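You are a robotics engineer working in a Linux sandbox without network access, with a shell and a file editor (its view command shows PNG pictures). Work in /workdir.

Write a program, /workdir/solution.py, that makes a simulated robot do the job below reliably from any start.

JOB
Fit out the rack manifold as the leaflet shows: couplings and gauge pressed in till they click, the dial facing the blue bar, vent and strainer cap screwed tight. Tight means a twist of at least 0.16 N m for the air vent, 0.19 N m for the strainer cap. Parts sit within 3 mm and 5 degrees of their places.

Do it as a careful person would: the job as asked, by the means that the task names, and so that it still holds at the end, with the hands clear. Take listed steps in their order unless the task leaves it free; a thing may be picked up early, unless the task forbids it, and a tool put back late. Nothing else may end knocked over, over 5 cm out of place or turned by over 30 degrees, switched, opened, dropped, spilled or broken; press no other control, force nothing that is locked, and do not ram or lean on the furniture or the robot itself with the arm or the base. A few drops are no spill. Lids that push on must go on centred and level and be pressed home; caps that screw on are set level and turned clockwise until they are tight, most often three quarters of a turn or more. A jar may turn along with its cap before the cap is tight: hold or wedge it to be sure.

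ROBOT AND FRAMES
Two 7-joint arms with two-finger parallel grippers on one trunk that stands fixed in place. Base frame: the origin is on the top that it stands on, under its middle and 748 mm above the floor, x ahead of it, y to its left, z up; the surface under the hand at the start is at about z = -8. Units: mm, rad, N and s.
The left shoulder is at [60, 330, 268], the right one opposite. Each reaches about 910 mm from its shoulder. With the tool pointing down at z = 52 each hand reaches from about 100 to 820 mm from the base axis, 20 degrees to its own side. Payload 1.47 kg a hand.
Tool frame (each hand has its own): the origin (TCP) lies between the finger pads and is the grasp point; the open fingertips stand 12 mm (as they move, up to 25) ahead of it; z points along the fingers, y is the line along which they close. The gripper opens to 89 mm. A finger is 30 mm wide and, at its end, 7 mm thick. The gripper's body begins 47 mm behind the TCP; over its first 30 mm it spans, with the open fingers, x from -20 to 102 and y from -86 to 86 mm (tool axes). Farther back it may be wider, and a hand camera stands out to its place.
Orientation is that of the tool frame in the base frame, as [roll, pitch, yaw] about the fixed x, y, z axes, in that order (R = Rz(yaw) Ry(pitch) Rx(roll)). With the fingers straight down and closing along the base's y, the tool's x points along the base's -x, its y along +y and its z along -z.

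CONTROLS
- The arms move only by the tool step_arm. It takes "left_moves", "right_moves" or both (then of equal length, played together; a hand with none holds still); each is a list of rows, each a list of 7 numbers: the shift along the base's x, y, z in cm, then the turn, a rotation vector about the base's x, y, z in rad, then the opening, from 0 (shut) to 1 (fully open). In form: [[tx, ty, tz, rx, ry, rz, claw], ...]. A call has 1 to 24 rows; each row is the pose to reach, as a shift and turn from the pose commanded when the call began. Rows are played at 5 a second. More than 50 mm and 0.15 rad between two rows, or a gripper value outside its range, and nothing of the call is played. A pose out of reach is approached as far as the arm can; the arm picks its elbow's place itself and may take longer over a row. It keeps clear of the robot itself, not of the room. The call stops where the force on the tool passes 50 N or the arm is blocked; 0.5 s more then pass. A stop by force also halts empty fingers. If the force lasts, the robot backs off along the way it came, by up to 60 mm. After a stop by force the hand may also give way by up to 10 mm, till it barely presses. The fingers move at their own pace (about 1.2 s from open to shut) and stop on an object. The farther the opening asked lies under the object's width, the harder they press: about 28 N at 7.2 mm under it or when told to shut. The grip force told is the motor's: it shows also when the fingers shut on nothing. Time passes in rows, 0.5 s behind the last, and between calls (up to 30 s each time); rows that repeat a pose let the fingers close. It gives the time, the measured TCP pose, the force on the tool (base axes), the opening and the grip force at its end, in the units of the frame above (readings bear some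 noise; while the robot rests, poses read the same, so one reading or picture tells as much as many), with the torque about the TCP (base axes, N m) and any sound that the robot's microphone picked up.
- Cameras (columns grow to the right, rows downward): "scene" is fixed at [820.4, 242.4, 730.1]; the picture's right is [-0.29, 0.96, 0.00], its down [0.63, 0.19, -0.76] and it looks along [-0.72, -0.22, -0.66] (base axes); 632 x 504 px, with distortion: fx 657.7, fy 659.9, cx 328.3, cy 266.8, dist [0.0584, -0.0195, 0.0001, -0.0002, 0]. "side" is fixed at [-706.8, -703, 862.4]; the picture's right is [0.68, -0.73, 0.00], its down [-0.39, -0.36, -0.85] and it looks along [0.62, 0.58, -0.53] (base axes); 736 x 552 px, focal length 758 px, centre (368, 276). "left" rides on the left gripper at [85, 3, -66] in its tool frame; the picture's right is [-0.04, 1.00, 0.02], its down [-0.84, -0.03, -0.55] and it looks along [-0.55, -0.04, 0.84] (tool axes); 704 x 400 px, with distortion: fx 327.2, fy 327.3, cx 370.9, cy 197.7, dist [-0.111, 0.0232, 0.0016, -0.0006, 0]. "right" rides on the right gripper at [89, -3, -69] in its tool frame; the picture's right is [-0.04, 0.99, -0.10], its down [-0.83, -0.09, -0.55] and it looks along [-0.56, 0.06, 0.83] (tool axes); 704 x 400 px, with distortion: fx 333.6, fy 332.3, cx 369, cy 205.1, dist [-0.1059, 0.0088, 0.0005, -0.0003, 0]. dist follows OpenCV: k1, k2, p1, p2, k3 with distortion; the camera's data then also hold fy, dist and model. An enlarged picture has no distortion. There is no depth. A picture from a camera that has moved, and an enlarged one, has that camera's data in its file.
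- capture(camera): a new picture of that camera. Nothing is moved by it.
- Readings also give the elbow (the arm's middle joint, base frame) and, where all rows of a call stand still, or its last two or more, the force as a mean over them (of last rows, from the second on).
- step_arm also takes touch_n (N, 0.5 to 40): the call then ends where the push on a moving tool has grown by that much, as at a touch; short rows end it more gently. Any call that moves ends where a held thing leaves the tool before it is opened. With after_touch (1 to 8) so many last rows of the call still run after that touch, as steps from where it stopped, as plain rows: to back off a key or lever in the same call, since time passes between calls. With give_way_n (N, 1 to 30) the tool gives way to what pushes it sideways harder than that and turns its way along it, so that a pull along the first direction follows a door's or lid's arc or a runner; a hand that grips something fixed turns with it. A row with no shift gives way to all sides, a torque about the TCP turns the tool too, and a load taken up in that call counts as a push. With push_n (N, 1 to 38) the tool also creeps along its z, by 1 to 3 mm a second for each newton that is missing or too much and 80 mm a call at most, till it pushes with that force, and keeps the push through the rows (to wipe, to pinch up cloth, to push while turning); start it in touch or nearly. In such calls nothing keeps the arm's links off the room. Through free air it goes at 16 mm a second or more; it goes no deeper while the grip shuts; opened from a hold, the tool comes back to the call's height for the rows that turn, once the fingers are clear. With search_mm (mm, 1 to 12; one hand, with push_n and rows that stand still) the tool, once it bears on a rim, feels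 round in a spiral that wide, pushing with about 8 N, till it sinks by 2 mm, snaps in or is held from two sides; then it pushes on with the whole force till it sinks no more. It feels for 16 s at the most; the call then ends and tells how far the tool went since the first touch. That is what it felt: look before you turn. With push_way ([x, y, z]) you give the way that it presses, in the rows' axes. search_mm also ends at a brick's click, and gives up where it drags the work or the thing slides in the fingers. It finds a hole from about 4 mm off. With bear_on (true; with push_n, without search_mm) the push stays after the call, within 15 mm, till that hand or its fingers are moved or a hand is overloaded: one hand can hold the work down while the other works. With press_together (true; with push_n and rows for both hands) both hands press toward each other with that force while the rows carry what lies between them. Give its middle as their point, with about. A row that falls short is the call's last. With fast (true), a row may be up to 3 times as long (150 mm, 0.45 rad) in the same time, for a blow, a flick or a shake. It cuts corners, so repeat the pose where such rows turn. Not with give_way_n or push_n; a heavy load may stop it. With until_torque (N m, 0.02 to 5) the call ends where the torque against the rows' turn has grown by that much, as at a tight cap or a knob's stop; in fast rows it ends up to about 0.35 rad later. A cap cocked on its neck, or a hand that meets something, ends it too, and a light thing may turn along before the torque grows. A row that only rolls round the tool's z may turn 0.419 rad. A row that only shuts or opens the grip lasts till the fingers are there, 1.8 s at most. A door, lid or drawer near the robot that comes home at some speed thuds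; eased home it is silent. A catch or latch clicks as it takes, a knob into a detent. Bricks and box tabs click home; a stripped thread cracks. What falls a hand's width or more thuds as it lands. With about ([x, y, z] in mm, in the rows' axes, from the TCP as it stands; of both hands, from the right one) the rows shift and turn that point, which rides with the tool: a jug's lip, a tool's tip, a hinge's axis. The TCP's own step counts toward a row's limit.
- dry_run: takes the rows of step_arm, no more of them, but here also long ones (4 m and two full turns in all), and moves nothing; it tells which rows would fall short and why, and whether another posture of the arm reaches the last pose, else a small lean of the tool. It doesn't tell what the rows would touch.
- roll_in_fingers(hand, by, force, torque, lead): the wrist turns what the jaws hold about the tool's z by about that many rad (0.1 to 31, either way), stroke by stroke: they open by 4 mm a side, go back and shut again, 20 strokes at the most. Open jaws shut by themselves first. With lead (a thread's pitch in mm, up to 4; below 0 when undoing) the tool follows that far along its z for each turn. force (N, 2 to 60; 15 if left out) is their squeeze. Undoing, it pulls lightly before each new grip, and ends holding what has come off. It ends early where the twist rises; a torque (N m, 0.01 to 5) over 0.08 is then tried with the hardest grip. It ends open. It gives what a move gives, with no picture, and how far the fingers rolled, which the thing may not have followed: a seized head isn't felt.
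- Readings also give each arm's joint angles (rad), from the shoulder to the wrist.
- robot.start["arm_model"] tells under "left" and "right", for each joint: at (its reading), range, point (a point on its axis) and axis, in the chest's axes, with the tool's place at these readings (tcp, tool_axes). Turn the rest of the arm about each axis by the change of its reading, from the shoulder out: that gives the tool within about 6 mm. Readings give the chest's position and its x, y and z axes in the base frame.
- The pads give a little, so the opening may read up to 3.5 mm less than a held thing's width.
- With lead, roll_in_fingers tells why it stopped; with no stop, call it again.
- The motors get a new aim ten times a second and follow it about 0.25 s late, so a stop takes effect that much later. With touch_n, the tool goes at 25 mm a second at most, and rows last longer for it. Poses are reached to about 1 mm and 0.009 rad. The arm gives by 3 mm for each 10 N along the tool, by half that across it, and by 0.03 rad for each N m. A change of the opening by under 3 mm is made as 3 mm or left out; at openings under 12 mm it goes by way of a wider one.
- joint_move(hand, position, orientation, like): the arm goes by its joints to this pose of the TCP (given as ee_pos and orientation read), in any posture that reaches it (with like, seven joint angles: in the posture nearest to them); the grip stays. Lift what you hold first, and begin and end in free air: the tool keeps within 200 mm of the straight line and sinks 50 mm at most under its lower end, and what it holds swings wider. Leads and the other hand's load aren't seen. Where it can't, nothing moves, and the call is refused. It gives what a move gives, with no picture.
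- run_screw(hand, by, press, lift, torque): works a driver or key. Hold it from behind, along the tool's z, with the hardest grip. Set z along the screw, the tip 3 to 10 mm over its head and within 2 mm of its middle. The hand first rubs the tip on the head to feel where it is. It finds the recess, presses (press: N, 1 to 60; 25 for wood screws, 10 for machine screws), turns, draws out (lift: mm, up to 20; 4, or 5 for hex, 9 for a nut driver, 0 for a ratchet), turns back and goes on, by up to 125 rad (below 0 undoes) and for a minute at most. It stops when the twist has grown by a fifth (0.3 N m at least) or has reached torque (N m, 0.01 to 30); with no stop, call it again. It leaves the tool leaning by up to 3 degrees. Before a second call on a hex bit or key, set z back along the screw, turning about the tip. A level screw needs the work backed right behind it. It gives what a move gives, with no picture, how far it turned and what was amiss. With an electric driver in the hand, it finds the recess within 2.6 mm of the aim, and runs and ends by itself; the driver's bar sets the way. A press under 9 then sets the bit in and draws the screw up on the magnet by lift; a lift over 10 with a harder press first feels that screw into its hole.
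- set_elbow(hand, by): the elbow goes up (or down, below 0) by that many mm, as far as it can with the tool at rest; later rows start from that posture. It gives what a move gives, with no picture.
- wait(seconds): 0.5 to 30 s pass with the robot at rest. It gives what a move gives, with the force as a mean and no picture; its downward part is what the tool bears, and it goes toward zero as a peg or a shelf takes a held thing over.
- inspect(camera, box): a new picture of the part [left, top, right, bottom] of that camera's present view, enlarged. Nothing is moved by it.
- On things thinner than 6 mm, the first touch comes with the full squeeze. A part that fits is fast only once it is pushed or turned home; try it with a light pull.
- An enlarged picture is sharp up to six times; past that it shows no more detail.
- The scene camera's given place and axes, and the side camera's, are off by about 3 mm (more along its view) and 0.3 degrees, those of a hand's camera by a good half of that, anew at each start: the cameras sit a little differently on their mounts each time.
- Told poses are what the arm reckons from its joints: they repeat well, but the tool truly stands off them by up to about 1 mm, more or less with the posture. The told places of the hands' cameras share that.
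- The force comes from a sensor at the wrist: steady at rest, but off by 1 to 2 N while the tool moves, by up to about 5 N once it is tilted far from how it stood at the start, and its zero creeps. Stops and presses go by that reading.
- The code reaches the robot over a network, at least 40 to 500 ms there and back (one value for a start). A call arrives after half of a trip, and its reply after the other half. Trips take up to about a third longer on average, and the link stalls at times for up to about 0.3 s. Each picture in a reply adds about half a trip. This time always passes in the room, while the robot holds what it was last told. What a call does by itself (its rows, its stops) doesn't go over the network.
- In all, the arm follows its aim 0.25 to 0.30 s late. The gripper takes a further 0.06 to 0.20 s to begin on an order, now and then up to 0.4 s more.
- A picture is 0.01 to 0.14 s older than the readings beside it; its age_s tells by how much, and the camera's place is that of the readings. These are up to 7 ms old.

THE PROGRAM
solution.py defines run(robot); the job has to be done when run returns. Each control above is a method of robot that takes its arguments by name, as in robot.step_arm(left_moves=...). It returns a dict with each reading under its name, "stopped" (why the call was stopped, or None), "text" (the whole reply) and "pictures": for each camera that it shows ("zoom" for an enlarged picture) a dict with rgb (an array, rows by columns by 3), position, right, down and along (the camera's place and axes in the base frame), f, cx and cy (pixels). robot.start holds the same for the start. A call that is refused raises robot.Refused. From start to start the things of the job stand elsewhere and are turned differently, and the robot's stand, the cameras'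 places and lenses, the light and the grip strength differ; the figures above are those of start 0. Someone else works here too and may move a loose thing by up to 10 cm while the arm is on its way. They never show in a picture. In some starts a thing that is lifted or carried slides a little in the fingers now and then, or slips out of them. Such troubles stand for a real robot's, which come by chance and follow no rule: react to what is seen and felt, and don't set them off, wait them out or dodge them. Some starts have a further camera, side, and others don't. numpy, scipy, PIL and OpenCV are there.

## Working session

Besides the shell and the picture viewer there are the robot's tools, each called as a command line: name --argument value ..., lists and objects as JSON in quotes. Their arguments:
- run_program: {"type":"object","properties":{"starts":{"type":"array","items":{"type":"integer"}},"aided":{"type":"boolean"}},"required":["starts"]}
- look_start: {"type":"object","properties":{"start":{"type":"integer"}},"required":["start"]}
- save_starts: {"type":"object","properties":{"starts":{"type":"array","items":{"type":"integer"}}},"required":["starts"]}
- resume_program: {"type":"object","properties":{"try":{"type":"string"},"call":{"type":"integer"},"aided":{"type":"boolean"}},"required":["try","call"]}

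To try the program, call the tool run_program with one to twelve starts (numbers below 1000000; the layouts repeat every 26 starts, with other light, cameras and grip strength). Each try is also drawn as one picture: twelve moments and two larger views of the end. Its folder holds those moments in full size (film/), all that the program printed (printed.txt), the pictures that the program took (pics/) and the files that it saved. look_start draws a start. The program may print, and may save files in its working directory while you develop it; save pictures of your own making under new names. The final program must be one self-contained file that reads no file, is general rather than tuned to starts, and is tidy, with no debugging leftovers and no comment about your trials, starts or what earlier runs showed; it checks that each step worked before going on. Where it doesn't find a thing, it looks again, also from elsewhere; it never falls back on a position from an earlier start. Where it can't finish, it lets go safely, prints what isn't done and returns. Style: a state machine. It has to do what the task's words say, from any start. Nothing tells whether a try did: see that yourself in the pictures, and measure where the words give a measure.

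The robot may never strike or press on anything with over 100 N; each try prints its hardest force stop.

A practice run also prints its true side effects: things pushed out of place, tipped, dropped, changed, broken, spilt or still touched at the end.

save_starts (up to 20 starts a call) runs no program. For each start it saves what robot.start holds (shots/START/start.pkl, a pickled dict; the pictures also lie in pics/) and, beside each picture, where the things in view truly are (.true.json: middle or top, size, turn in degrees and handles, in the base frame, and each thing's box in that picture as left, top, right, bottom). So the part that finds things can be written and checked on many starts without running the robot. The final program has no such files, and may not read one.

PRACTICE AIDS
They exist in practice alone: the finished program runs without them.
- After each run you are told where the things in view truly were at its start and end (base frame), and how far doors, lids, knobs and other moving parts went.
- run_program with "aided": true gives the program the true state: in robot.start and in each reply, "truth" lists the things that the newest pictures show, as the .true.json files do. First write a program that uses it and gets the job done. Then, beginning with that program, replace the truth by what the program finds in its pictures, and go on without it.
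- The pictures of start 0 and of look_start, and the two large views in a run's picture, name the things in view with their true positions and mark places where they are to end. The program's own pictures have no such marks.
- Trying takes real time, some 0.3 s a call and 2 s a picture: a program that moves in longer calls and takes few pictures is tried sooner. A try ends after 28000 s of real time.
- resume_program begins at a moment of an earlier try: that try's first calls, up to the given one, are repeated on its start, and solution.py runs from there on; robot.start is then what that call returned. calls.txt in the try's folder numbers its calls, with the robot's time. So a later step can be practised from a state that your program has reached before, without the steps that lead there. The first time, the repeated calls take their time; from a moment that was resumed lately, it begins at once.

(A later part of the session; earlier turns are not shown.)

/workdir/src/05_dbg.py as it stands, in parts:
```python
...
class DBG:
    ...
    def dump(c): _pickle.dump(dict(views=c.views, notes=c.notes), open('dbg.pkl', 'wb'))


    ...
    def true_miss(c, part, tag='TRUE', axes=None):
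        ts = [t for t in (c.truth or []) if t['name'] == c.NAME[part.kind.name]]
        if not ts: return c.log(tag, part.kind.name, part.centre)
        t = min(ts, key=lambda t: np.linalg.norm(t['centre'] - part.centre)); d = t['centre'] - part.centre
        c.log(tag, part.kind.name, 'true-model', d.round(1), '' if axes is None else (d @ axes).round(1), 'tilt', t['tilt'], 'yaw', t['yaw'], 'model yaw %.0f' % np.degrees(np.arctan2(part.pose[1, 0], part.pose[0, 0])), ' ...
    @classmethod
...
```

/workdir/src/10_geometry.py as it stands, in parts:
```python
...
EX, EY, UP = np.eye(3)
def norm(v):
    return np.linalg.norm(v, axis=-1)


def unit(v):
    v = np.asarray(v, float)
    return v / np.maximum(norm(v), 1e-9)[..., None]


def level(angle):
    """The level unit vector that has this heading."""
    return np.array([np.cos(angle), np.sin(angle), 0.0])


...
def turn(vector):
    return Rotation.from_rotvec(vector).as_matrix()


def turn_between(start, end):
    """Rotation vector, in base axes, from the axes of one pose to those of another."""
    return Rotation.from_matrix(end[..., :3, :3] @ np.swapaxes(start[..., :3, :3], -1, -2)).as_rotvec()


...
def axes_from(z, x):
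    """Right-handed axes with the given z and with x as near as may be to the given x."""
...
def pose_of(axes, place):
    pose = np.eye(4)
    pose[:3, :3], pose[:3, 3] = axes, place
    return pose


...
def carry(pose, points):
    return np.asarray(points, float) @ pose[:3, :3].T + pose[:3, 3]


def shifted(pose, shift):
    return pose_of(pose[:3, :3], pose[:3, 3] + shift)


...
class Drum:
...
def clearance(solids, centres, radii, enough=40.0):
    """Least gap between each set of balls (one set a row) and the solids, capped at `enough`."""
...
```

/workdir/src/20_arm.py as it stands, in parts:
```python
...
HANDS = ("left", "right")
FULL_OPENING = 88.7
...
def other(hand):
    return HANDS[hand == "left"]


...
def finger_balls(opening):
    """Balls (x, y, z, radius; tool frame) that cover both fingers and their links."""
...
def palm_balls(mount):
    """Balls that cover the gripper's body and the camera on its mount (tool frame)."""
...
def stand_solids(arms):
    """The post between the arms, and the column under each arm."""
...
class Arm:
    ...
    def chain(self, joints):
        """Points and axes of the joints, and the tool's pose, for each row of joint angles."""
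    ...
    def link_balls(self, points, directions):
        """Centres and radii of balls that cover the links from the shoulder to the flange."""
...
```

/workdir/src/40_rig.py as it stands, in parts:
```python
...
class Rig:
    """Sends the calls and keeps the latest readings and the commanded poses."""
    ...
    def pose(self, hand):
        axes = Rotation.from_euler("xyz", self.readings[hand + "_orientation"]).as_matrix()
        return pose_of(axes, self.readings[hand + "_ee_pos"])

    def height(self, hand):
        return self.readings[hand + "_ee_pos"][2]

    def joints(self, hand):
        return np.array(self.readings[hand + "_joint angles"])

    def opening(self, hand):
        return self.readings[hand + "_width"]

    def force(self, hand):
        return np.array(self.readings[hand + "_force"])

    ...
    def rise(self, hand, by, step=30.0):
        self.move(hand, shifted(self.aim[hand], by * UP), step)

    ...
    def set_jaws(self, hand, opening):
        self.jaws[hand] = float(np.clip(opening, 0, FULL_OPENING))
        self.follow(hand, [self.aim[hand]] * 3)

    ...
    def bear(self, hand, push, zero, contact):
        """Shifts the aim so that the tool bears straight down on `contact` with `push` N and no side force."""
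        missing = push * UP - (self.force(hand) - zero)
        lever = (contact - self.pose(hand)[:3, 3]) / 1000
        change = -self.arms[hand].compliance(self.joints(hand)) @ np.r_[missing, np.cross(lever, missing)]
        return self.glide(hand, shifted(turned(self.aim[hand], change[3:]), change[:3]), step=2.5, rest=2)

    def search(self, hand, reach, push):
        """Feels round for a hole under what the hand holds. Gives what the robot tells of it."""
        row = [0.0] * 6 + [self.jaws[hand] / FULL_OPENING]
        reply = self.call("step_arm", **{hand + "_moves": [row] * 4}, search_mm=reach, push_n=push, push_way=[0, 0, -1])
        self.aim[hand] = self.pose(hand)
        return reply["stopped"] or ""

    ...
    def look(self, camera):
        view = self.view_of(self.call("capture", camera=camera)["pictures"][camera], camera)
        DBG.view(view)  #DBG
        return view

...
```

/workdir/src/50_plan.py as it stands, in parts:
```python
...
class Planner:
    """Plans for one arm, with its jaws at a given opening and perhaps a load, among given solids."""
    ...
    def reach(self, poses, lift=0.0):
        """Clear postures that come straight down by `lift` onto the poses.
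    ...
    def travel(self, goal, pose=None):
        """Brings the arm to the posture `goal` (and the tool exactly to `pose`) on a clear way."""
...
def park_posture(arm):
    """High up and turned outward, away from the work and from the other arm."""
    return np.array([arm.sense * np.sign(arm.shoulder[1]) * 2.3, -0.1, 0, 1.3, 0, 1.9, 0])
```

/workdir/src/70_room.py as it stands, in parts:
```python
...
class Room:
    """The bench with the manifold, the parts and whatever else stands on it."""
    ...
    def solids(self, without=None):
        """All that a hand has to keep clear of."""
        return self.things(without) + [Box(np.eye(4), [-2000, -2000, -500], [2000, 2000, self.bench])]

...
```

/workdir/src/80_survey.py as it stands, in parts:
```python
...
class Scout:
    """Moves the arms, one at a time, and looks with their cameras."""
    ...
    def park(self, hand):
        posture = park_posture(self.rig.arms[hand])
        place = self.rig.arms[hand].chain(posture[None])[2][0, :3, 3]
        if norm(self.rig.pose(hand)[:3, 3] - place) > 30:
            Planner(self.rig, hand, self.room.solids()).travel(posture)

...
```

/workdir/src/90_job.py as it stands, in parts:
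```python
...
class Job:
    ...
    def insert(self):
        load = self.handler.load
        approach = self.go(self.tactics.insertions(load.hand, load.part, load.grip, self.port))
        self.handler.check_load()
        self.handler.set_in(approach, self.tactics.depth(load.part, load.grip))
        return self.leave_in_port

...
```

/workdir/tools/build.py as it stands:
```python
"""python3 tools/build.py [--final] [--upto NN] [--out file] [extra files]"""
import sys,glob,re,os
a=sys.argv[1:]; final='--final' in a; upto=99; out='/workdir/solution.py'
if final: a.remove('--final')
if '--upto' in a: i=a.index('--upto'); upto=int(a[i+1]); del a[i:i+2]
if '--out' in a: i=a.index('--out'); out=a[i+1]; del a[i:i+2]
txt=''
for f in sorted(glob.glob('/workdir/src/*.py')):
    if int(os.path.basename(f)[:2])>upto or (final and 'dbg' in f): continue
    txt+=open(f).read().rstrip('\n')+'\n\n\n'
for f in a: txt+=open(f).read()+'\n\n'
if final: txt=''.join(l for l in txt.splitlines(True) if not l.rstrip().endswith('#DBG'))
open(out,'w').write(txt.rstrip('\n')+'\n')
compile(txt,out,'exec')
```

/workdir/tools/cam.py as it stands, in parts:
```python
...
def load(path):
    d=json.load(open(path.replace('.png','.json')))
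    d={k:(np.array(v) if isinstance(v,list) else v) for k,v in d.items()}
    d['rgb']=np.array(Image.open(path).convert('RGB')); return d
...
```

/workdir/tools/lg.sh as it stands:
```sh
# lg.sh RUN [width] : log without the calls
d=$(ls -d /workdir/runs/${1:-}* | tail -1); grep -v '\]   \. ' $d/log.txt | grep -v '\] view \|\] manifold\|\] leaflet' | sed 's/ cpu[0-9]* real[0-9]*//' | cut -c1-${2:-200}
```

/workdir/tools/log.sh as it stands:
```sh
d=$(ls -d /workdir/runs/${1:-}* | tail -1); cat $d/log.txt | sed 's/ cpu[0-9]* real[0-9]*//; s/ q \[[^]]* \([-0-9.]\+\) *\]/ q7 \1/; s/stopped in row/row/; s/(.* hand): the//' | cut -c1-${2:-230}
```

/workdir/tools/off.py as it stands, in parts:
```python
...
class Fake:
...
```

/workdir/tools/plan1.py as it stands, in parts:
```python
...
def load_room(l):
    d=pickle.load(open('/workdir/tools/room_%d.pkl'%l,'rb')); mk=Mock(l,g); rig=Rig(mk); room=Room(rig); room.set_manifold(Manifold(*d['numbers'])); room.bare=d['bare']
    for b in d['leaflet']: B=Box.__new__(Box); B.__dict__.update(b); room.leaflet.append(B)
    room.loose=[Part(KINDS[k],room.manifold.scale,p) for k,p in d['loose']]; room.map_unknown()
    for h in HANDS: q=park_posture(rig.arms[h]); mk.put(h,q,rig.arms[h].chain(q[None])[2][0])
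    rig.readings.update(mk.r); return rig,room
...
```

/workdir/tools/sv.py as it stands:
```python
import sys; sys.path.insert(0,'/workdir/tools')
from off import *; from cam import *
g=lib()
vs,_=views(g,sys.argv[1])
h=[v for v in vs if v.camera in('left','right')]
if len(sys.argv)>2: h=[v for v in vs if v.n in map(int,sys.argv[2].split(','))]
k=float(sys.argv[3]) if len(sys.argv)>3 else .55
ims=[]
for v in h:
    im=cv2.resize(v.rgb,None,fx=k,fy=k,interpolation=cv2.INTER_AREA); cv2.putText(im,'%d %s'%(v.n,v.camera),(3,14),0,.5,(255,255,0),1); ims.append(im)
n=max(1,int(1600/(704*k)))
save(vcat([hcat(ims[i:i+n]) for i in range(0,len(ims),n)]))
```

```bash
cd /workdir && ls -d runs/030*; grep -n "" runs/030_start14/log.txt | sed -n '42,75p' | sed 's/ cpu[0-9]* real[0-9]*//; s/ F \[.*w / w /' | cut -c1-330; bash tools/lg.sh 030_start5 200 | grep -v "STATE\|BENCH\|TAKE" | cut -c1-170 | sed 's/true-model//; s/model yaw.*//' | sed -n '131,175p'; bash tools/log.sh 030_start5 400 | sed -n '/^\[37[6-9] \|^\[38[0-2] /p'
```

```text
runs/030_start14
runs/030_start5
42:[43 71s] PLAN gauge [ 186.29 -259.34    7.06] lying left None cost 3.05 z [-1.  0.  0.] x [ 0.  0. -1.] open 64.09
43:[43 71s] STATE pick red 1
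44:[44 104s]   . step_ l  [-206.8, 628.3, 517.5] w 64.8 0.1 q [-2.15 -0.1  -0.14  1.3  -0.02  1.9   0.01]  
45:[45 106s]   . joint r  [261.2, -585.1, 395.5] w 0.0 22.8 q [-1.28 -0.52  0.22  2.03  0.18  1.61  1.12]  
46:[46 109s]   . joint r  [-205.6, -629.2, 517.7] w 0.0 22.4 q [-2.19 -0.1  -0.1   1.3  -0.01  1.9   0.01]  
47:[47 112s]   . joint l  [348.0, 642.3, 473.8] w 64.8 0.0 q [-0.55 -0.18 -0.34  1.56  0.16  1.66  0.84]  
48:[48 114s]   . joint l  [593.8, 176.5, 306.4] w 64.8 0.1 q [ 0.44  0.21 -0.22  1.58  0.12  1.29  1.54]  
49:[49 117s]   . joint l  [181.6, -268.3, 90.5] w 64.8 0.0 q [ 1.45  0.62 -0.1   1.58  0.07  0.95  2.26]  {'the left wrist leant on something, up to 13 N': ''}
50:[50 117s] TRUE gauge true-model [ 0.5  1.2 -1.1]  tilt 90 yaw -37.0 model yaw 0 foot/top [-12.1   9.9]
51:[51 120s]   . step_ l  [179.2, -269.4, 91.1] w 64.8 0.0 q [ 1.45  0.62 -0.1   1.58  0.07  0.95  2.24]  
52:[52 123s]   . step_ l {'touch_n': 3.0} [177.2, -269.2, 31.3] w 64.8 0.0 q [ 1.45  0.72 -0.09  1.61  0.08  0.82  2.23]  {'the left wrist leant on something, up to 5 N': ''}
53:[53 124s]   . step_ l {'touch_n': 3.0} [178.3, -268.8, 19.6] w 64.8 0.0 q [ 1.44  0.74 -0.09  1.61  0.08  0.8   2.22]  
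54:[54 126s]   . step_ l {'touch_n': 3.0} [178.5, -269.1, 15.3] w lies on the row's line 
55:[54 126s] BENCH error -0.38
56:[55 128s]   . step_ l {'touch_n': 3.0} [178.2, -269.3, 19.9] w 64.8 0.0 q [ 1.44  0.74 -0.08  1.61  0.09  0.8   2.22]  
57:[56 130s]   . step_ l  [178.1, -269.2, 19.8] w 46.7 28.0 q [ 1.44  0.73 -0.08  1.62  0.09  0.78  2.22]  
58:[56 130s] TAKE miss [-0.17 -0.13  0.69] width 46.7 47.09
59:[57 131s]   . step_ l  [178.9, -269.0, 83.8] w 5: the arm would meet the other arm; short by 7.0 mm and 0.0 rad)'}
60:[57 131s] SETBACK Setback the left arm fell short of its pose
61:[57 131s] STATE recover red 1
62:[58 132s]   . step_ l {'touch_n': 12.0} [178.7, -269.0, 83.4] w 3: the arm would meet the other arm; short by 5.0 mm and 0.0 rad)'}
63:[58 132s] SETBACK Setback the left arm fell short of its pose
64:[58 132s] STATE recover red 1
65:[59 133s]   . step_ l {'touch_n': 12.0} [178.7, -269.1, 83.4] w 2: the arm would meet the other arm; short by 3.0 mm and 0.0 rad)'}
66:[59 133s] SETBACK Setback the left arm fell short of its pose
67:[59 133s] STATE recover red 1
68:[60 134s]   . step_ l {'touch_n': 12.0} [178.7, -269.1, 83.4] w 2: the arm would meet the other arm; short by 3.0 mm and 0.0 rad)'}
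69:[60 134s] SETBACK Setback the left arm fell short of its pose
70:[60 134s] STATE recover red 1
71:[61 135s]   . step_ l {'touch_n': 12.0} [178.7, -269.1, 83.4] w 2: the arm would meet the other arm; short by 3.0 mm and 0.0 rad)'}
72:[61 135s] SETBACK Setback the left arm fell short of its pose
73:[61 135s] STATE recover red 1
74:[62 136s]   . step_ l {'touch_n': 12.0} [178.7, -269.0, 83.4] w 2: the arm would meet the other arm; short by 3.0 mm and 0.0 rad)'}
75:[62 136s] SETBACK Setback the left arm fell short of its pose
[659 1355s] PULL 0.3
[660 1356s] SETBACK Setback the air vent does not go into its port
[663 1369s] SETBACK Setback the right arm was stopped: stopped (right hand): the held thing left the tool; the commanded pose is now the measured one
[666 1372s] PLAN air vent [ 501.16 -348.62    4.74] lying right vent cost 2.93 z [-1.  0.  0.] x [ 0. -0.  1.] open 44.3
[668 1376s] TRUE air vent  [-0.4 -0.6 -0.7]  tilt 90 yaw 77.0 
[678 1393s] HELD slip 4.4 match 0.51 air vent  [ 0.6  0.5 -0.5] [-0.5  0.6  0.5] tilt 0 yaw 15.0 
[681 1398s] HELD slip 1.8 match 0.62 air vent  [-0.4  0.3  0. ] [ 0.  -0.4  0.3] tilt 0 yaw 15.0 
[682 1402s] SET air vent depth 4.72 short 1.54 [ 0.   -1.    1.28]
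[683 1403s] SINK 1.18 [-1.6  0.6  5.3] [ 0.1 -1. ]
[684 1405s] PULL 0.1
[686 1414s] SEARCHED [-0.3  -1.    1.38]
[687 1415s] SINK 1.28 [0.6 0.  3.9] [-0.2 -1. ]
[688 1416s] SINK 1.28 [-1.   0.8  7.3] [ 0. -1.]
[689 1418s] PULL 0.7
[691 1426s] SEARCHED [-0.3  -1.2   1.28]
[692 1427s] SINK 1.18 [ 0.3 -0.2  4.1] [-0.2 -1.2]
[693 1428s] PULL 0.7
[694 1430s] SETBACK Setback the air vent does not go into its port
[706 1460s] TRUE air vent  [ 1.7  1.  -0.7]  tilt 90 yaw -45.0 
[706 1460s] PLAN air vent [479.32  -0.97   4.74] lying left vent cost 2.27 z [-0.71  0.   -0.71] x [ 0.71  0.   -0.71] open 44.3
[714 1477s] TRUE air vent  [ 0.2 -1.1 -0.7]  tilt 90 yaw -45.0 
[722 1493s] SETBACK Setback the left arm was stopped: stopped (left hand): the held thing left the tool; the commanded pose is now the measured one
[725 1496s] PLAN air vent [402.65 -83.29  17.23] standing right vent cost 1.54 z [ 0.  0. -1.] x [0.92 0.38 0.  ] open 44.3
[730 1512s] TRUE strainer  [-273.2  -10.6   -1. ]  tilt 90 yaw -92.0 
[730 1512s] SETBACK Setback the strainer has moved
[747 1543s] PLAN air vent [434.06 -38.83   4.74] lying right vent cost 1.9 z [-0.82  0.   -0.57] x [ 0.57  0.   -0.82] open 44.3
[751 1551s] TRUE air vent  [-34.1 -47.2  12.3]  tilt 180 yaw -55.0 
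[751 1551s] SETBACK Misplaced the air vent is not where it was
[754 1555s] PLAN air vent [402.47 -82.36  17.23] standing right vent cost 1.14 z [ 0.  0. -1.] x [ 0.71 -0.71  0.  ] open 44.3
[756 1560s] TRUE strainer  [-272.3  -13.9   -1. ]  tilt 90 yaw -92.0 
[756 1560s] SETBACK Setback the strainer has moved
[773 1590s] PLAN air vent [413.79 -68.87  17.23] standing right vent cost 1.68 z [ 0.  0. -1.] x [0.71 0.71 0.  ] open 44.3
[776 1597s] TRUE air vent  [-13.8 -17.1  -0.2]  tilt 180 yaw -55.0 
[776 1597s] SETBACK Misplaced the air vent is not where it was
[779 1602s] PLAN air vent [400.99 -84.91  17.23] standing right vent cost 1.12 z [ 0.  0. -1.] x [-0.71  0.71  0.  ] open 44.3
[781 1606s] TRUE strainer  [-277.3  -12.1   -1. ]  tilt 90 yaw -92.0 
[781 1606s] SETBACK Setback the strainer has moved
[797 1630s] PLAN gauge [ 170.25 -385.35    1.95] lying right None cost 4.6 z [-0.71  0.    0.71] x [ 0.71 -0.    0.71] open 63.4
[798 1634s] SETBACK NoWay no clear way for the right arm
[799 1639s] PLAN gauge [ 170.25 -385.35    1.95] lying right None cost 4.54 z [-0.82  0.27  0.5 ] x [-0.57 -0.39 -0.72] open 63.4
[799 1639s] refused [-0.78 -0.5   0.07  2.95  0.14  1.3   0.1 ] joint_move was refused: it found no way there; nothing moved
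[801 1650s] SETBACK Setback the right arm fell short of its pose
[802 1652s] PLAN gauge [ 170.25 -385.35    1.95] lying right None cost 4.72 z [-0.71  0.34  0.62] x [0.71 0.34 0.62] open 63.4
[805 1661s] refused [-0.05  0.54 -0.81  2.48 -2.76 -1.15 -0.36] joint_move was refused: it found no way there; nothing moved
[807 1667s] TRUE gauge  [-0.3 -0.7  0. ]  tilt 90 yaw -112.0 
[376 838s]   . step_ r  [261.4, -514.8, 56.1] F [0.1, -0.1, -0.1] T [0.0, 0.01, -0.01] w 9.6 28.3 q7 -0.07  {'stops so far': '1, the hardest at 50 N'}
[376 838s] TAKE miss [ 0.09 -0.3  -0.12] width 9.6 9.45
[377 840s]   . step_ r  [260.7, -514.4, 126.0] F [0.1, 0.3, -0.5] T [-0.05, 0.02, -0.01] w 9.6 27.8 q7 -0.07  {'stops so far': '1, the hardest at 50 N'}
[377 840s] STATE insert strainer
[378 842s]   . joint r  [472.9, -549.2, 308.0] F [0.0, 0.2, -1.1] T [-0.01, -0.08, -0.03] w 9.6 28.2 q7 0.19  {'stops so far': '1, the hardest at 50 N'}
[378 842s] refused [-1.7  -0.71  1.11  2.45 -2.45 -1.16  0.53] joint_move was refused: it found no way there; nothing moved
[379 848s]   . step_ r  [440.2, -394.0, 207.8] F [0.2, 0.3, -1.1] T [0.01, -0.07, -0.06] w 2.9 1.2 q7 -0.96  {'heard': 'thud', 'stops so far': '1, the hardest at 50 N'}
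[380 848s]   . step_ r  [440.4, -394.1, 208.2] F [0.3, 0.2, -0.7] T [0.03, -0.03, -0.04] w 0.0 20.2 q7 -0.96 row 1  held thing left the tool; the commanded pose is now the measured one {'stops so far': '1, the hardest at 50 N'}
[380 848s] SETBACK Setback the right arm was stopped on its way
[380 848s] STATE recover strainer
[381 850s]   . step_ r  [440.4, -394.1, 208.1] F [0.0, 0.3, -0.9] T [0.01, -0.08, -0.05] w 18.7 0.1 q7 -0.96  {'stops so far': '1, the hardest at 50 N'}
[381 850s] STATE find strainer
[382 853s]   . joint r  [436.1, -429.1, 214.9] F [-0.1, 0.1, -1.0] T [0.08, -0.1, -0.06] w 18.7 0.1 q7 -1.54  {'stops so far': '1, the hardest at 50 N'}
```

```bash
cd /workdir && bash tools/log.sh 030_start5 600 | sed "s/'stops so far'[^}]*//; s/ T \[[^]]*\]//" | sed -n '/^\[66 \|^\[110 \|^\[65[37] \|^\[66[0-4] \|^\[686 \|^\[71[89] \|^\[72[0-3] /p' | cut -c1-300; grep -n "search" runs/030_start5/calls.txt | head -3 | cut -c1-500; grep -c leant runs/030_start5/log.txt; grep -o "row [0-9]*: [^;]*; short by [0-9.]* mm" runs/030_start5/log.txt | sed 's/row [0-9]*//; s/short.*//' | sort | uniq -c; rm -f view/*; python3 tools/sv.py 030_start5 389,392,407,573,583,633,725,730,751 .72
```

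```text
[66 165s]   . step_ r {'search_mm': 4, 'push_n': 8, 'push_way': [0, 0, -1]} [389.7, -196.0, 94.1] F [1.3, -2.8, 5.9] w 22.1 27.8 q7 0.39  {'the right tool went since the first touch': [4.3, -1.4, -5.2]}
[66 165s] SEARCHED [ 3.88 -1.77 -1.4 ]
[110 265s]   . step_ l {'search_mm': 4, 'push_n': 8, 'push_way': [0, 0, -1]} [347.4, -240.8, 95.2] F [6.8, -1.3, 6.9] w 22.4 28.2 q7 2.19  {'the left tool went since the first touch': [-1.4, -0.8, -6.6]}
[110 265s] SEARCHED [-1.47 -1.12 -0.3 ]
[653 1341s]   . step_ r {'search_mm': 4, 'push_n': 8, 'push_way': [0, 0, -1]} [314.5, -452.4, 87.1] F [1.0, 0.2, -1.0] w 26.8 28.3 q7 -2.53 row 4 (right hand): it sank and bears again, or is held from two sides; the commanded pose is now the measured one {'the right tool went since the first touch':
[653 1341s] SEARCHED [ 0.32 -1.25 -2.81]
[657 1352s]   . step_ r {'search_mm': 7, 'push_n': 8, 'push_way': [0, 0, -1]} [315.2, -452.4, 87.2] F [1.0, 0.0, -0.2] w 26.8 27.5 q7 -2.55 row 4 (right hand): it sank and bears again, or is held from two sides; the commanded pose is now the measured one {'the right tool went since the first touch':
[657 1352s] SEARCHED [ 1.02 -1.25 -2.71]
[660 1356s]   . step_ r  [315.9, -452.9, 87.7] F [-0.1, 0.0, 2.6] w 26.8 27.8 q7 -2.55  {}
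[660 1356s] SETBACK Setback the air vent does not go into its port
[660 1356s] STATE recover vent
[661 1362s]   . step_ r {'touch_n': 12.0} [314.6, -452.0, 134.1] F [0.3, -0.5, -1.5] w 26.5 28.3 q7 -2.57  {}
[662 1365s]   . step_ r {'touch_n': 12.0} [315.1, -452.2, 160.1] F [0.3, -0.4, -1.7] w 26.5 28.0 q7 -2.58  {}
[662 1365s] STATE put_down vent
[663 1369s]   . joint r  [422.1, -518.8, 321.1] F [0.8, 0.2, 2.0] w 14.8 0.2 q7 -2.69 stopped  held thing left the tool; the commanded pose is now the measured one {'heard': 'thud', }
[663 1369s] SETBACK Setback the right arm was stopped: stopped  held thing left the tool; the commanded pose is now the measured one
[663 1369s] STATE recover vent
[664 1370s]   . step_ r  [419.6, -518.8, 313.2] F [0.4, -0.2, -0.5] w 44.7 0.1 q7 -2.7  {}
[664 1370s] STATE find vent
[686 1414s]   . step_ r {'search_mm': 4, 'push_n': 8, 'push_way': [0, 0, -1]} [307.3, -448.8, 85.8] F [1.3, 0.0, -1.6] w 26.5 28.1 q7 -2.43 row 4 (right hand): it sank and bears again, or is held from two sides; the commanded pose is now the measured one {'the right tool went since the first touch':
[686 1414s] SEARCHED [-0.3  -1.    1.38]
[718 1486s]   . step_ l {'touch_n': 3.0} [491.8, 11.5, 17.7] F [0.3, 0.9, 0.5] w 43.9 0.0 q7 -2.32 row 8  force on the tool changed by as much as was asked; the commanded pose now lies on the row's line {}
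[718 1486s] BENCH error -1.15
[719 1488s]   . step_ l {'touch_n': 3.0} [489.9, 11.7, 19.9] F [0.2, 0.7, -0.4] w 43.9 0.0 q7 -2.33  {}
[720 1490s]   . step_ l  [490.1, 11.6, 20.1] F [0.6, 0.5, 0.3] w 26.5 27.8 q7 -2.33  {}
[720 1490s] TAKE miss [-0.47  0.74  1.11] width 26.5 27.3
[721 1491s]   . step_ l  [489.7, 11.7, 91.6] F [0.5, 0.8, -0.7] w 26.5 28.2 q7 -2.26  {}
[721 1491s] STATE insert vent
[722 1493s]   . joint l  [490.3, 12.2, 143.2] F [0.8, 0.9, -0.2] w 15.1 0.1 q7 -2.21 stopped  held thing left the tool; the commanded pose is now the measured one {}
[722 1493s] SETBACK Setback the left arm was stopped: stopped  held thing left the tool; the commanded pose is now the measured one
[722 1493s] STATE recover vent
[723 1495s]   . step_ l  [490.4, 12.2, 143.2] F [0.6, 0.8, -0.3] w 37.2 0.1 q7 -2.21  {}
[723 1495s] STATE find vent
0
     24 : the arm would meet the robot's body; 
```

View /workdir/view/m1.png

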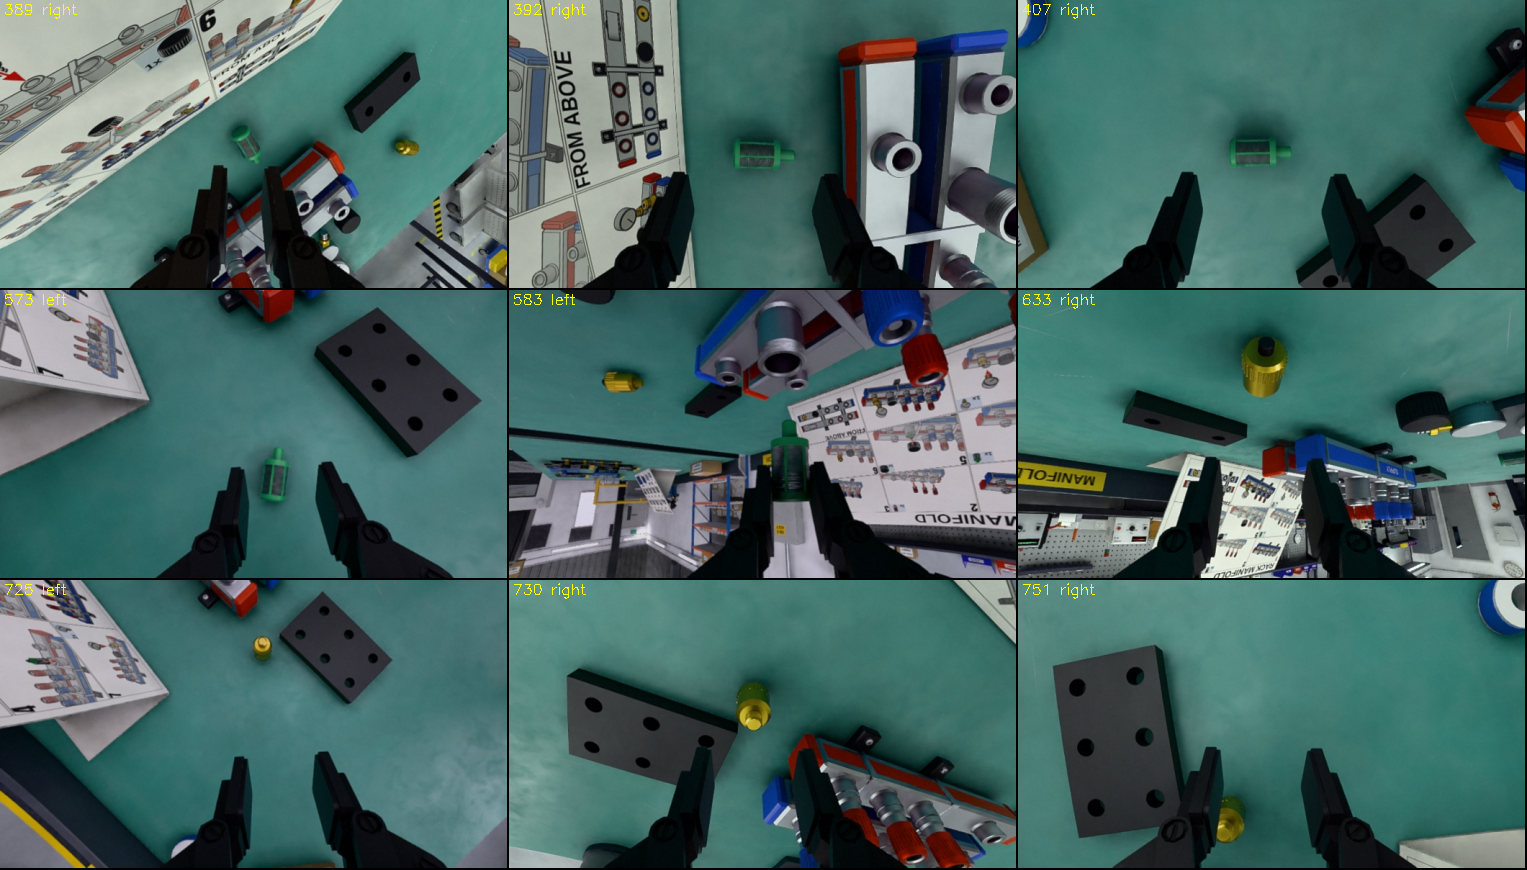

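```bash
cd /workdir && cat > exp/e20.py <<'E'
def run(robot):
    rig=Rig(robot); h='right'; rig.jaws[h]=10.9; zero=rig.force(h)-[0.6,0.2,5.5]; z0=rig.pose(h)[:3,3].copy(); foot=np.array([368,-187,53.])
    def tr(tag):
        rig.look(h); t=min(DBG.truth,key=lambda t:norm(np.array(t['centre'])-foot)); print(tag,(rig.pose(h)[:3,3]-z0).round(1),(rig.force(h)-zero).round(1),t['centre'],t['tilt'],t['foot_top_z'],rig.clicked)
    tr('start')
    for push in (8,8,10,10,12,12,14,14,16,16,18,18,20,22,24,26,28):
        rig.bear(h,push,zero,foot); tr(push)
        if rig.clicked: break
    rig.bear(h,1,zero,foot); tr('eased'); rig.set_jaws(h,33); tr('open')
E
python3 tools/build.py exp/e20.py
```

```text
(no output)
```

resume_program --try "030_start5" --call 65 --aided true

```text
start 5: the program ran to its end; ended at 182 s after 42 calls; force stops 0; side effects: the hand isn't clear of mf red; picture: runs/031_start5/film.png
truly, at the start (base frame, mm): mesh strainer middle [261.0, -516.0, 15.0], turned -140.0 degrees; blue port coupling middle [416.0, -174.0, 2.0], turned 127.0 degrees; blue port coupling middle [411.0, -112.0, 2.0], turned 173.0 degrees; blue port coupling middle [170.0, -270.0, 2.0], turned 11.0 degrees; red port coupling middle [167.0, 27.0, 2.0], turned 88.0 degrees; red port coupling middle [436.0, -344.0, 2.0], turned 35.0 degrees; red port coupling middle [252.0, -155.0, 2.0], turned -131.0 degrees; strainer cap middle [190.0, -447.0, 3.0], turned 72.0 degrees; air vent middle [239.0, -605.0, 4.0], turned 37.0 degrees; push-in gauge middle [171.0, -386.0, 2.0], turned -112.0 degrees; manifold leaflet middle [616.0, -351.0, 114.0], turned -96.0 degrees
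truly, at the end (base frame, mm): mesh strainer middle [261.0, -516.0, 15.0], turned -140.0 degrees; blue port coupling middle [416.0, -174.0, 2.0], turned 127.0 degrees; blue port coupling middle [411.0, -112.0, 2.0], turned 173.0 degrees; blue port coupling middle [170.0, -270.0, 2.0], turned 11.0 degrees; red port coupling middle [167.0, 27.0, 2.0], turned 88.0 degrees; red port coupling middle [367.0, -187.0, 70.0], turned -37.0 degrees; red port coupling middle [252.0, -155.0, 2.0], turned -131.0 degrees; strainer cap middle [190.0, -447.0, 3.0], turned 72.0 degrees; air vent middle [239.0, -605.0, 4.0], turned 37.0 degrees; push-in gauge middle [171.0, -386.0, 2.0], turned -112.0 degrees; manifold leaflet middle [616.0, -351.0, 114.0], turned -96.0 degrees; thread tape roll middle [708.0, 62.0, -1.0], turned -121.0 degrees
start [0. 0. 0.] [0.6 0.2 5.5] [368.0, -187.0, 80.0] 0 [52.0, 108.0] False
8 [ 0.1  0.1 -0.4] [0.8 1.  6.3] [368.0, -187.0, 80.0] 0 [51.0, 108.0] False
8 [ 0.3  0.3 -0.5] [-0.6 -0.8  7.1] [368.0, -187.0, 79.0] 0 [51.0, 108.0] False
10 [ 0.4  0.3 -1. ] [0.2 0.2 8.3] [368.0, -187.0, 79.0] 0 [51.0, 107.0] False
10 [ 0.5  0.3 -1.2] [0.2 0.5 9.3] [368.0, -187.0, 79.0] 0 [51.0, 107.0] False
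12 [ 0.2  0.1 -3.3] [0.6 1.  6.3] [367.0, -187.0, 77.0] 0 [48.0, 105.0] False
12 [-0.2  0.  -3.6] [-0.3  0.4  8.3] [367.0, -187.0, 76.0] 1 [48.0, 105.0] False
14 [-0.2  0.1 -4.4] [-0.2 -1.5 13.8] [367.0, -187.0, 76.0] 1 [47.0, 104.0] False
14 [-0.3  0.  -4.4] [ 0.4  1.2 11.5] [367.0, -187.0, 75.0] 1 [47.0, 104.0] False
16 [-0.2  0.  -4.8] [ 0.5  0.  16.9] [367.0, -187.0, 75.0] 1 [47.0, 103.0] False
16 [-0.3  0.  -4.8] [ 0.5  0.2 14.7] [367.0, -187.0, 75.0] 1 [47.0, 103.0] False
18 [-0.2  0.  -4.8] [ 0.3 -0.4 17.3] [367.0, -187.0, 75.0] 1 [47.0, 103.0] False
18 [-0.3  0.1 -4.9] [-0.6  1.1 17.9] [367.0, -187.0, 75.0] 1 [47.0, 103.0] False
20 [-0.4  0.4 -5.2] [-0.1 -0.7 20.1] [367.0, -187.0, 75.0] 1 [46.0, 103.0] False
22 [-0.5  0.3 -5.2] [ 0.7  0.3 20. ] [367.0, -187.0, 75.0] 1 [46.0, 103.0] False
24 [-0.4  0.3 -5.6] [ 0.1  0.2 22.8] [367.0, -187.0, 74.0] 1 [46.0, 103.0] False
26 [-0.3  0.1 -5.9] [-0.2  0.2 24.9] [367.0, -187.0, 74.0] 1 [46.0, 102.0] False
28 [-0.1  0.1 -9.5] [ 1.4  1.1 18.2] [367.0, -187.0, 70.0] 1 [42.0, 99.0] True
eased [-0.3  0.1 -9.4] [ 0.3 -0.2  1. ] [367.0, -187.0, 70.0] 1 [42.0, 99.0] True
open [-0.3  0.1 -9.3] [-0.   0.2  0.7] [367.0, -187.0, 70.0] 1 [42.0, 99.0] True
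```

```bash
cd /workdir && sed -n '49p;59p' runs/030_start14/log.txt | cut -c1-420; cat > /tmp/t.py <<'E'
import sys; sys.path.insert(0,'/workdir/tools')
from plan1 import *
rig,room=load_room(14); L,R=rig.arms['left'],rig.arms['right']
qr=np.array([-2.19,-0.1,-0.1,1.3,-0.01,1.9,0.01])
for qr in (qr,park_posture(R)):
  cr,rr=R.link_balls(*R.chain(qr[None])[:2]); cr=cr[0]
  for q in ([1.45,0.62,-0.1,1.58,0.07,0.95,2.26],[1.45,0.72,-0.09,1.61,0.08,0.82,2.23]):
    P,D,T=L.chain(np.array([q])); c,r=L.link_balls(P,D); pb=palm_balls(rig.mounts['left']); c=np.vstack([c[0],carry(T[0],pb[:,:3])]); r=np.r_[r,pb[:,3]]
    G=norm(c[:,None]-cr)-r[:,None]-rr
    for k in np.argsort(G.ravel())[:3]: i,j=np.unravel_index(k,G.shape); print(i,j,G[i,j].round(),c[i].round(),cr[j].round())
    print()
print(cr[:9].round())
qa=np.array([0.44,0.21,-0.22,1.58,0.12,1.29,1.54]); qb=np.array([1.45,0.62,-0.1,1.58,0.07,0.95,2.26])
E
python3 /tmp/t.py; ls runs/030_start14/film; grep -n "" runs/030_start14/calls.txt | sed -n '49,50p' | cut -c1-600
```

```text
[49 117s cpu35 real91]   . joint l  [181.6, -268.3, 90.5] F [-0.2, 0.1, -0.2] T [-0.02, -0.04, -0.01] w 64.8 0.0 q [ 1.45  0.62 -0.1   1.58  0.07  0.95  2.26]  {'the left wrist leant on something, up to 13 N': ''}
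[57 131s cpu36 real98]   . step_ l  [178.9, -269.0, 83.8] F [-0.1, 0.3, -0.9] T [-0.03, -0.02, -0.01] w 46.7 27.8 q [ 1.44  0.63 -0.09  1.59  0.07  0.92  2.23]  {'left hand out of reach, approached as far as the arm can': 'row 5 (row 5: the arm would meet the other arm; short by 7.0 mm and 0.0 rad)'}
17 3 10.0 [ 182. -269.  341.] [ 121. -361.  372.]
17 2 17.0 [ 182. -269.  341.] [ 122. -367.  320.]
36 1 21.0 [ 157. -302.  207.] [ 115. -369.  268.]

17 1 15.0 [ 178. -269.  278.] [ 115. -369.  268.]
17 2 21.0 [ 178. -269.  278.] [ 122. -367.  320.]
18 1 25.0 [ 178. -269.  233.] [ 115. -369.  268.]

17 3 18.0 [ 182. -269.  341.] [ 118. -367.  372.]
17 2 25.0 [ 182. -269.  341.] [ 117. -374.  320.]
36 1 27.0 [ 157. -302.  207.] [ 111. -375.  268.]

17 1 22.0 [ 178. -269.  278.] [ 111. -375.  268.]
17 2 29.0 [ 178. -269.  278.] [ 117. -374.  320.]
17 0 29.0 [ 178. -269.  278.] [  60. -330.  268.]

[[  60. -330.  268.]
 [ 111. -375.  268.]
 [ 117. -374.  320.]
 [ 118. -367.  372.]
 [  67. -322.  372.]
 [  71. -318.  427.]
 [  74. -314.  487.]
 [  51. -352.  565.]
 [   1. -308.  565.]]
00_0s.png
01_9s.png
02_22s.png
03_30s.png
04_42s.png
05_56s.png
06_68s.png
07_112s.png
08_126s.png
09_133s.png
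10_149s.png
11_163s.png
49:49 117.1 s joint_move
50:50 117.2 s capture
```

View /workdir/runs/030_start14/film.png

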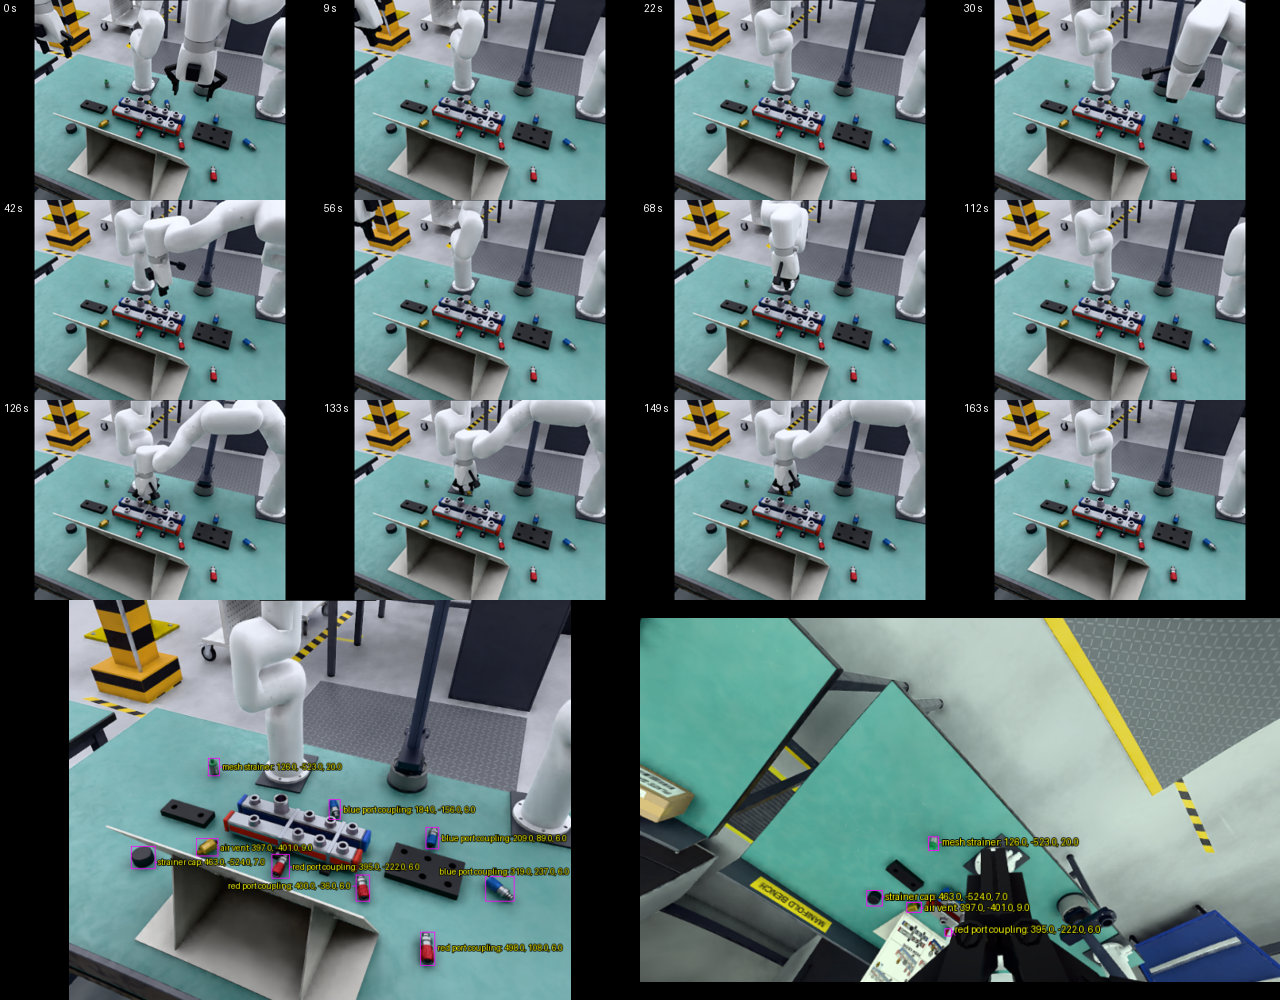

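```bash
cd /workdir && cat > exp/e21.py <<'E'
def run(robot):
    import pickle
    rig=Rig(robot); rec=[]; rng=np.random.default_rng(1); room=Room(rig); sc=Scout(rig,room)
    print(rig.arms['right'].low,rig.arms['right'].high,rig.arms['left'].low)
    for h in HANDS: rig.rise(h,max(0,380-rig.height(h)))
    def rays(h,base,angs,n):
        for k in range(n):
            a=rng.uniform(*angs); d=level(a); z=rng.choice([15,15,60,110]); A=rig.aim[h]
            R=turn(np.cross(UP,d)*rng.choice([0,0,.3,.6,.9]))@turn(d*rng.choice([0,0,-.5,.5]))@turn(UP*rng.uniform(-2.6,2.6))@A[:3,:3]
            Ts=[pose_of(R,np.array([*base,z])+d*r) for r in np.linspace(230,69,24)]
            rows=[[*((T-A)[:3,3]/10).tolist(),*turn_between(A,T).tolist(),rig.jaws[h]/FULL_OPENING] for T in Ts]
            rec.append((h,base,rig.opening(h),Ts,rig.joints(h),rig.joints(other(h)),robot.dry_run(**{h+'_moves':rows})['text']))
    for h in HANDS:
        sc.park(other(h)); T=pose_of(axes_from(-UP,EX),[330,-100 if h=='left' else -330,400]); P=Planner(rig,h,room.solids()); i,q,c=P.reach([T]); P.travel(q[c.argmin()],T)
        for w in (0,40,88.7):
            rig.set_jaws(h,w); rays(h,(60,-330),(0,1.5) if h=='left' else (-1.2,1.2),60); rays(h,(0,0),(-.8,.8),20)
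    pickle.dump((rec,rig.mounts),open('rec.pkl','wb')); print(rec[0][-1]); print(rec[-30][-1])
E
python3 tools/build.py exp/e21.py
```

```text
(no output)
```

run_program --starts '[0]' --aided true

```text
start 0: the program ran to its end; ended at 123 s after 497 calls; force stops 0; side effects: none; picture: runs/032_start0/film.png
truly, at the start (base frame, mm): mesh strainer middle [165.0, -204.0, 16.0], turned 114.0 degrees; blue port coupling middle [120.0, 71.0, 3.0], turned 153.0 degrees; blue port coupling middle [263.0, 164.0, 3.0], turned 79.0 degrees; blue port coupling middle [106.0, -14.0, 3.0], turned 46.0 degrees; red port coupling middle [318.0, 253.0, 3.0], turned 46.0 degrees; red port coupling middle [269.0, 379.0, 3.0], turned 96.0 degrees; red port coupling middle [39.0, 236.0, 3.0], turned 109.0 degrees; strainer cap middle [97.0, -213.0, 4.0], turned -113.0 degrees; air vent middle [200.0, -343.0, 5.0], turned -55.0 degrees; push-in gauge middle [62.0, -134.0, 2.0], turned -7.0 degrees; manifold leaflet middle [481.0, -8.0, 128.0], turned -95.0 degrees; thread tape roll middle [577.0, 299.0, -1.0], turned -106.0 degrees
truly, at the end (base frame, mm): mesh strainer middle [165.0, -204.0, 16.0], turned 114.0 degrees; blue port coupling middle [120.0, 71.0, 3.0], turned 153.0 degrees; blue port coupling middle [263.0, 164.0, 3.0], turned 79.0 degrees; blue port coupling middle [106.0, -14.0, 3.0], turned 46.0 degrees; red port coupling middle [318.0, 253.0, 3.0], turned 46.0 degrees; red port coupling middle [269.0, 379.0, 3.0], turned 96.0 degrees; red port coupling middle [39.0, 236.0, 3.0], turned 109.0 degrees; strainer cap middle [97.0, -213.0, 4.0], turned -113.0 degrees; air vent middle [200.0, -343.0, 5.0], turned -55.0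 degrees; push-in gauge middle [62.0, -134.0, 2.0], turned -7.0 degrees
[-3.05 -2.02 -3.05 -0.05 -3.05 -1.66 -3.05] [3.05 2.06 3.05 3.16 3.05 3.11 3.05] [-3.05 -2.02 -3.05 -0.05 -3.05 -1.66 -3.05]
left hand would fall short: row 21, 22, 23, 24 (row 21: the arm would meet the robot's body; short by 5.0 mm and 0.0 rad; no clear posture reaches the last pose from here)
right hand would fall short: row 15, 16, 17, 18, 19, 20, 21, 22, 23, 24 (row 15: the arm would meet the robot's body; short by 4.0 mm and 0.0 rad; no clear posture reaches the last pose from here)
```

```bash
cd /workdir && cat > tools/selfc2.py <<'E'
import sys,re,collections; sys.path.insert(0,'/workdir/tools')
from rooms import *
rec,mounts=pickle.load(open('/workdir/runs/032_start0/rec.pkl','rb')); rig=Rig(Fake(0)); why=collections.Counter(); D=[]
for h,base,w,Ts,q,qo,txt in rec:
    m=re.search(r'\(row (\d+): ([^;]*); short by ([\d.]+) mm and ([\d.]+)',txt); why[h,base,m and m[2]]+=1
    if not m or 'body' not in m[2] or int(m[1])<2 or float(m[3])>12: continue
    r=int(m[1])-1; T=shifted(Ts[r],unit((Ts[0]-Ts[r])[:3,3])*float(m[3])); D.append((h,base,w,T))
if __name__=='__main__':
  print(why); res=collections.defaultdict(list)
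  for h,base,w,T in D:
    pb=palm_balls(mounts[h]); S=[Drum([*base,-30],[*base,268],50)] if base[0] else stand_solids([])
    for ww in (w,):
        fb=finger_balls(ww); k=np.arange(len(fb))%(len(fb)//2)
        G={'tips':fb[k<30],'links':fb[k>=30],'palm':pb[:8],'body':pb[8:-2],'cam':pb[-2:]}
        gg={a:clearance(S,carry(T,b[:,:3])[None],b[:,3],200.)[0] for a,b in G.items()}; a=min(gg,key=gg.get); res[base,round(w),a].append(gg[a])
  for k in sorted(res): print(k,np.sort(res[k]).round().astype(int))
E
python3 tools/selfc2.py
```

```text
Counter({('right', (60, -330), "the arm would meet the robot's body"): 170, ('left', (60, -330), "the arm would meet the robot's body"): 147, ('left', (0, 0), "the arm would meet the robot's body"): 33, ('right', (0, 0), "the arm would meet the robot's body"): 33, ('right', (0, 0), None): 25, ('left', (0, 0), None): 21, ('left', (60, -330), 'the arm would meet the other arm'): 16, ('left', (60, -330), 'the arm is stretched'): 13, ('right', (60, -330), 'joint 2, 4 at its end (1 is at the shoulder)'): 8, ('left', (0, 0), 'the arm would meet the other arm'): 3, ('left', (60, -330), 'joint 7 at its end (1 is at the shoulder)'): 2, ('left', (60, -330), None): 2, ('right', (60, -330), 'joint 4, 7 at its end (1 is at the shoulder)'): 2, ('left', (0, 0), 'joint 4, 7 at its end (1 is at the shoulder)'): 1, ('left', (0, 0), 'joint 1, 5 at its end (1 is at the shoulder)'): 1, ('left', (0, 0), 'joint 2, 4 at its end (1 is at the shoulder)'): 1, ('right', (0, 0), 'the arm would meet the other arm'): 1, ('right', (0, 0), 'joint 4, 7 at its end (1 is at the shoulder)'): 1})
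((0, 0), 0, 'body') [-33 -31 -26 -24]
((0, 0), 0, 'cam') [-28]
((0, 0), 0, 'links') [-25 -24   0   2]
((0, 0), 0, 'palm') [-2]
((0, 0), 0, 'tips') [1 3 3]
((0, 0), 40, 'body') [-35 -25 -24 -22 -16 -13]
((0, 0), 40, 'cam') [-28 -22]
((0, 0), 40, 'links') [-24 -12  -7  -6  -2  24]
((0, 0), 40, 'palm') [-21 -20 -19 -10   0]
((0, 0), 40, 'tips') [-17 -11 -10  -8  -1   0   1   1]
((0, 0), 89, 'body') [-24  -8]
((0, 0), 89, 'cam') [-10]
((0, 0), 89, 'links') [-16 -16  -9  -8  -7  -1   1  11]
((0, 0), 89, 'palm') [-12  -8  -5]
((0, 0), 89, 'tips') [-19 -18 -13 -12   2   3   4   4]
((60, -330), 0, 'body') [ 10  11  12  16  17  17  17  18  21  27  31  32  35  65  66  71  73  75  77 125]
((60, -330), 0, 'cam') [ 9 14 15 24 25 25 32]
((60, -330), 0, 'links') [15 15 21 22 22 23 26 27 29 30 33 33 34 35 36 36 36]
((60, -330), 0, 'palm') [15 20 29 29 31 31 31 42 79 79 81]
((60, -330), 0, 'tips') [  1   1   1   2   3   4   4   4   6   7   9   9   9   9   9  10  10  12  12  12  14  14  14  15  15  15  17  18  19  19  21  21  22  22  23  24  25  25  25  26  26  27  28  30  31  32  33  33  34
  35  35  35  35  36 108]
((60, -330), 40, 'body') [ 9 18 38 65 68 70 74 81]
((60, -330), 40, 'cam') [ 6 10 11 11 12 13 16 17 20 21 24 25 28 29 36]
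((60, -330), 40, 'links') [14 15 15 16 17 17 19 20 21 21 22 23 24 26 26 26 27 29 29 31 31 36 36 60 64 66 78 84]
((60, -330), 40, 'palm') [28 35]
((60, -330), 40, 'tips') [ 2  3  4 10 10 11 11 13 14 16 16 17 18 19 19 19 19 20 21 21 22 23 23 23 24 24 25 25 25 25 25 25 26 26 26 26 26 28 28 28 29 29 30 30 33 33 34 35 36 37]
((60, -330), 89, 'body') [ 8 10 15 18 19 19 19 20 23 24 30 35 66]
((60, -330), 89, 'cam') [ 3  4  5  9 10 13 14 15 17 18 19 20 20 25 32 35]
((60, -330), 89, 'links') [12 15 16 17 18 18 18 21 22 23 24 24 25 25 27 29 30 30 31 31 32 33 33 35 47 51]
((60, -330), 89, 'tips') [ 2 10 12 13 14 14 14 16 17 19 19 20 21 22 22 23 23 23 24 24 24 24 25 25 25 28 29 30 30 31 32 33 34 36 36 36 36 36 37 38 52]
```

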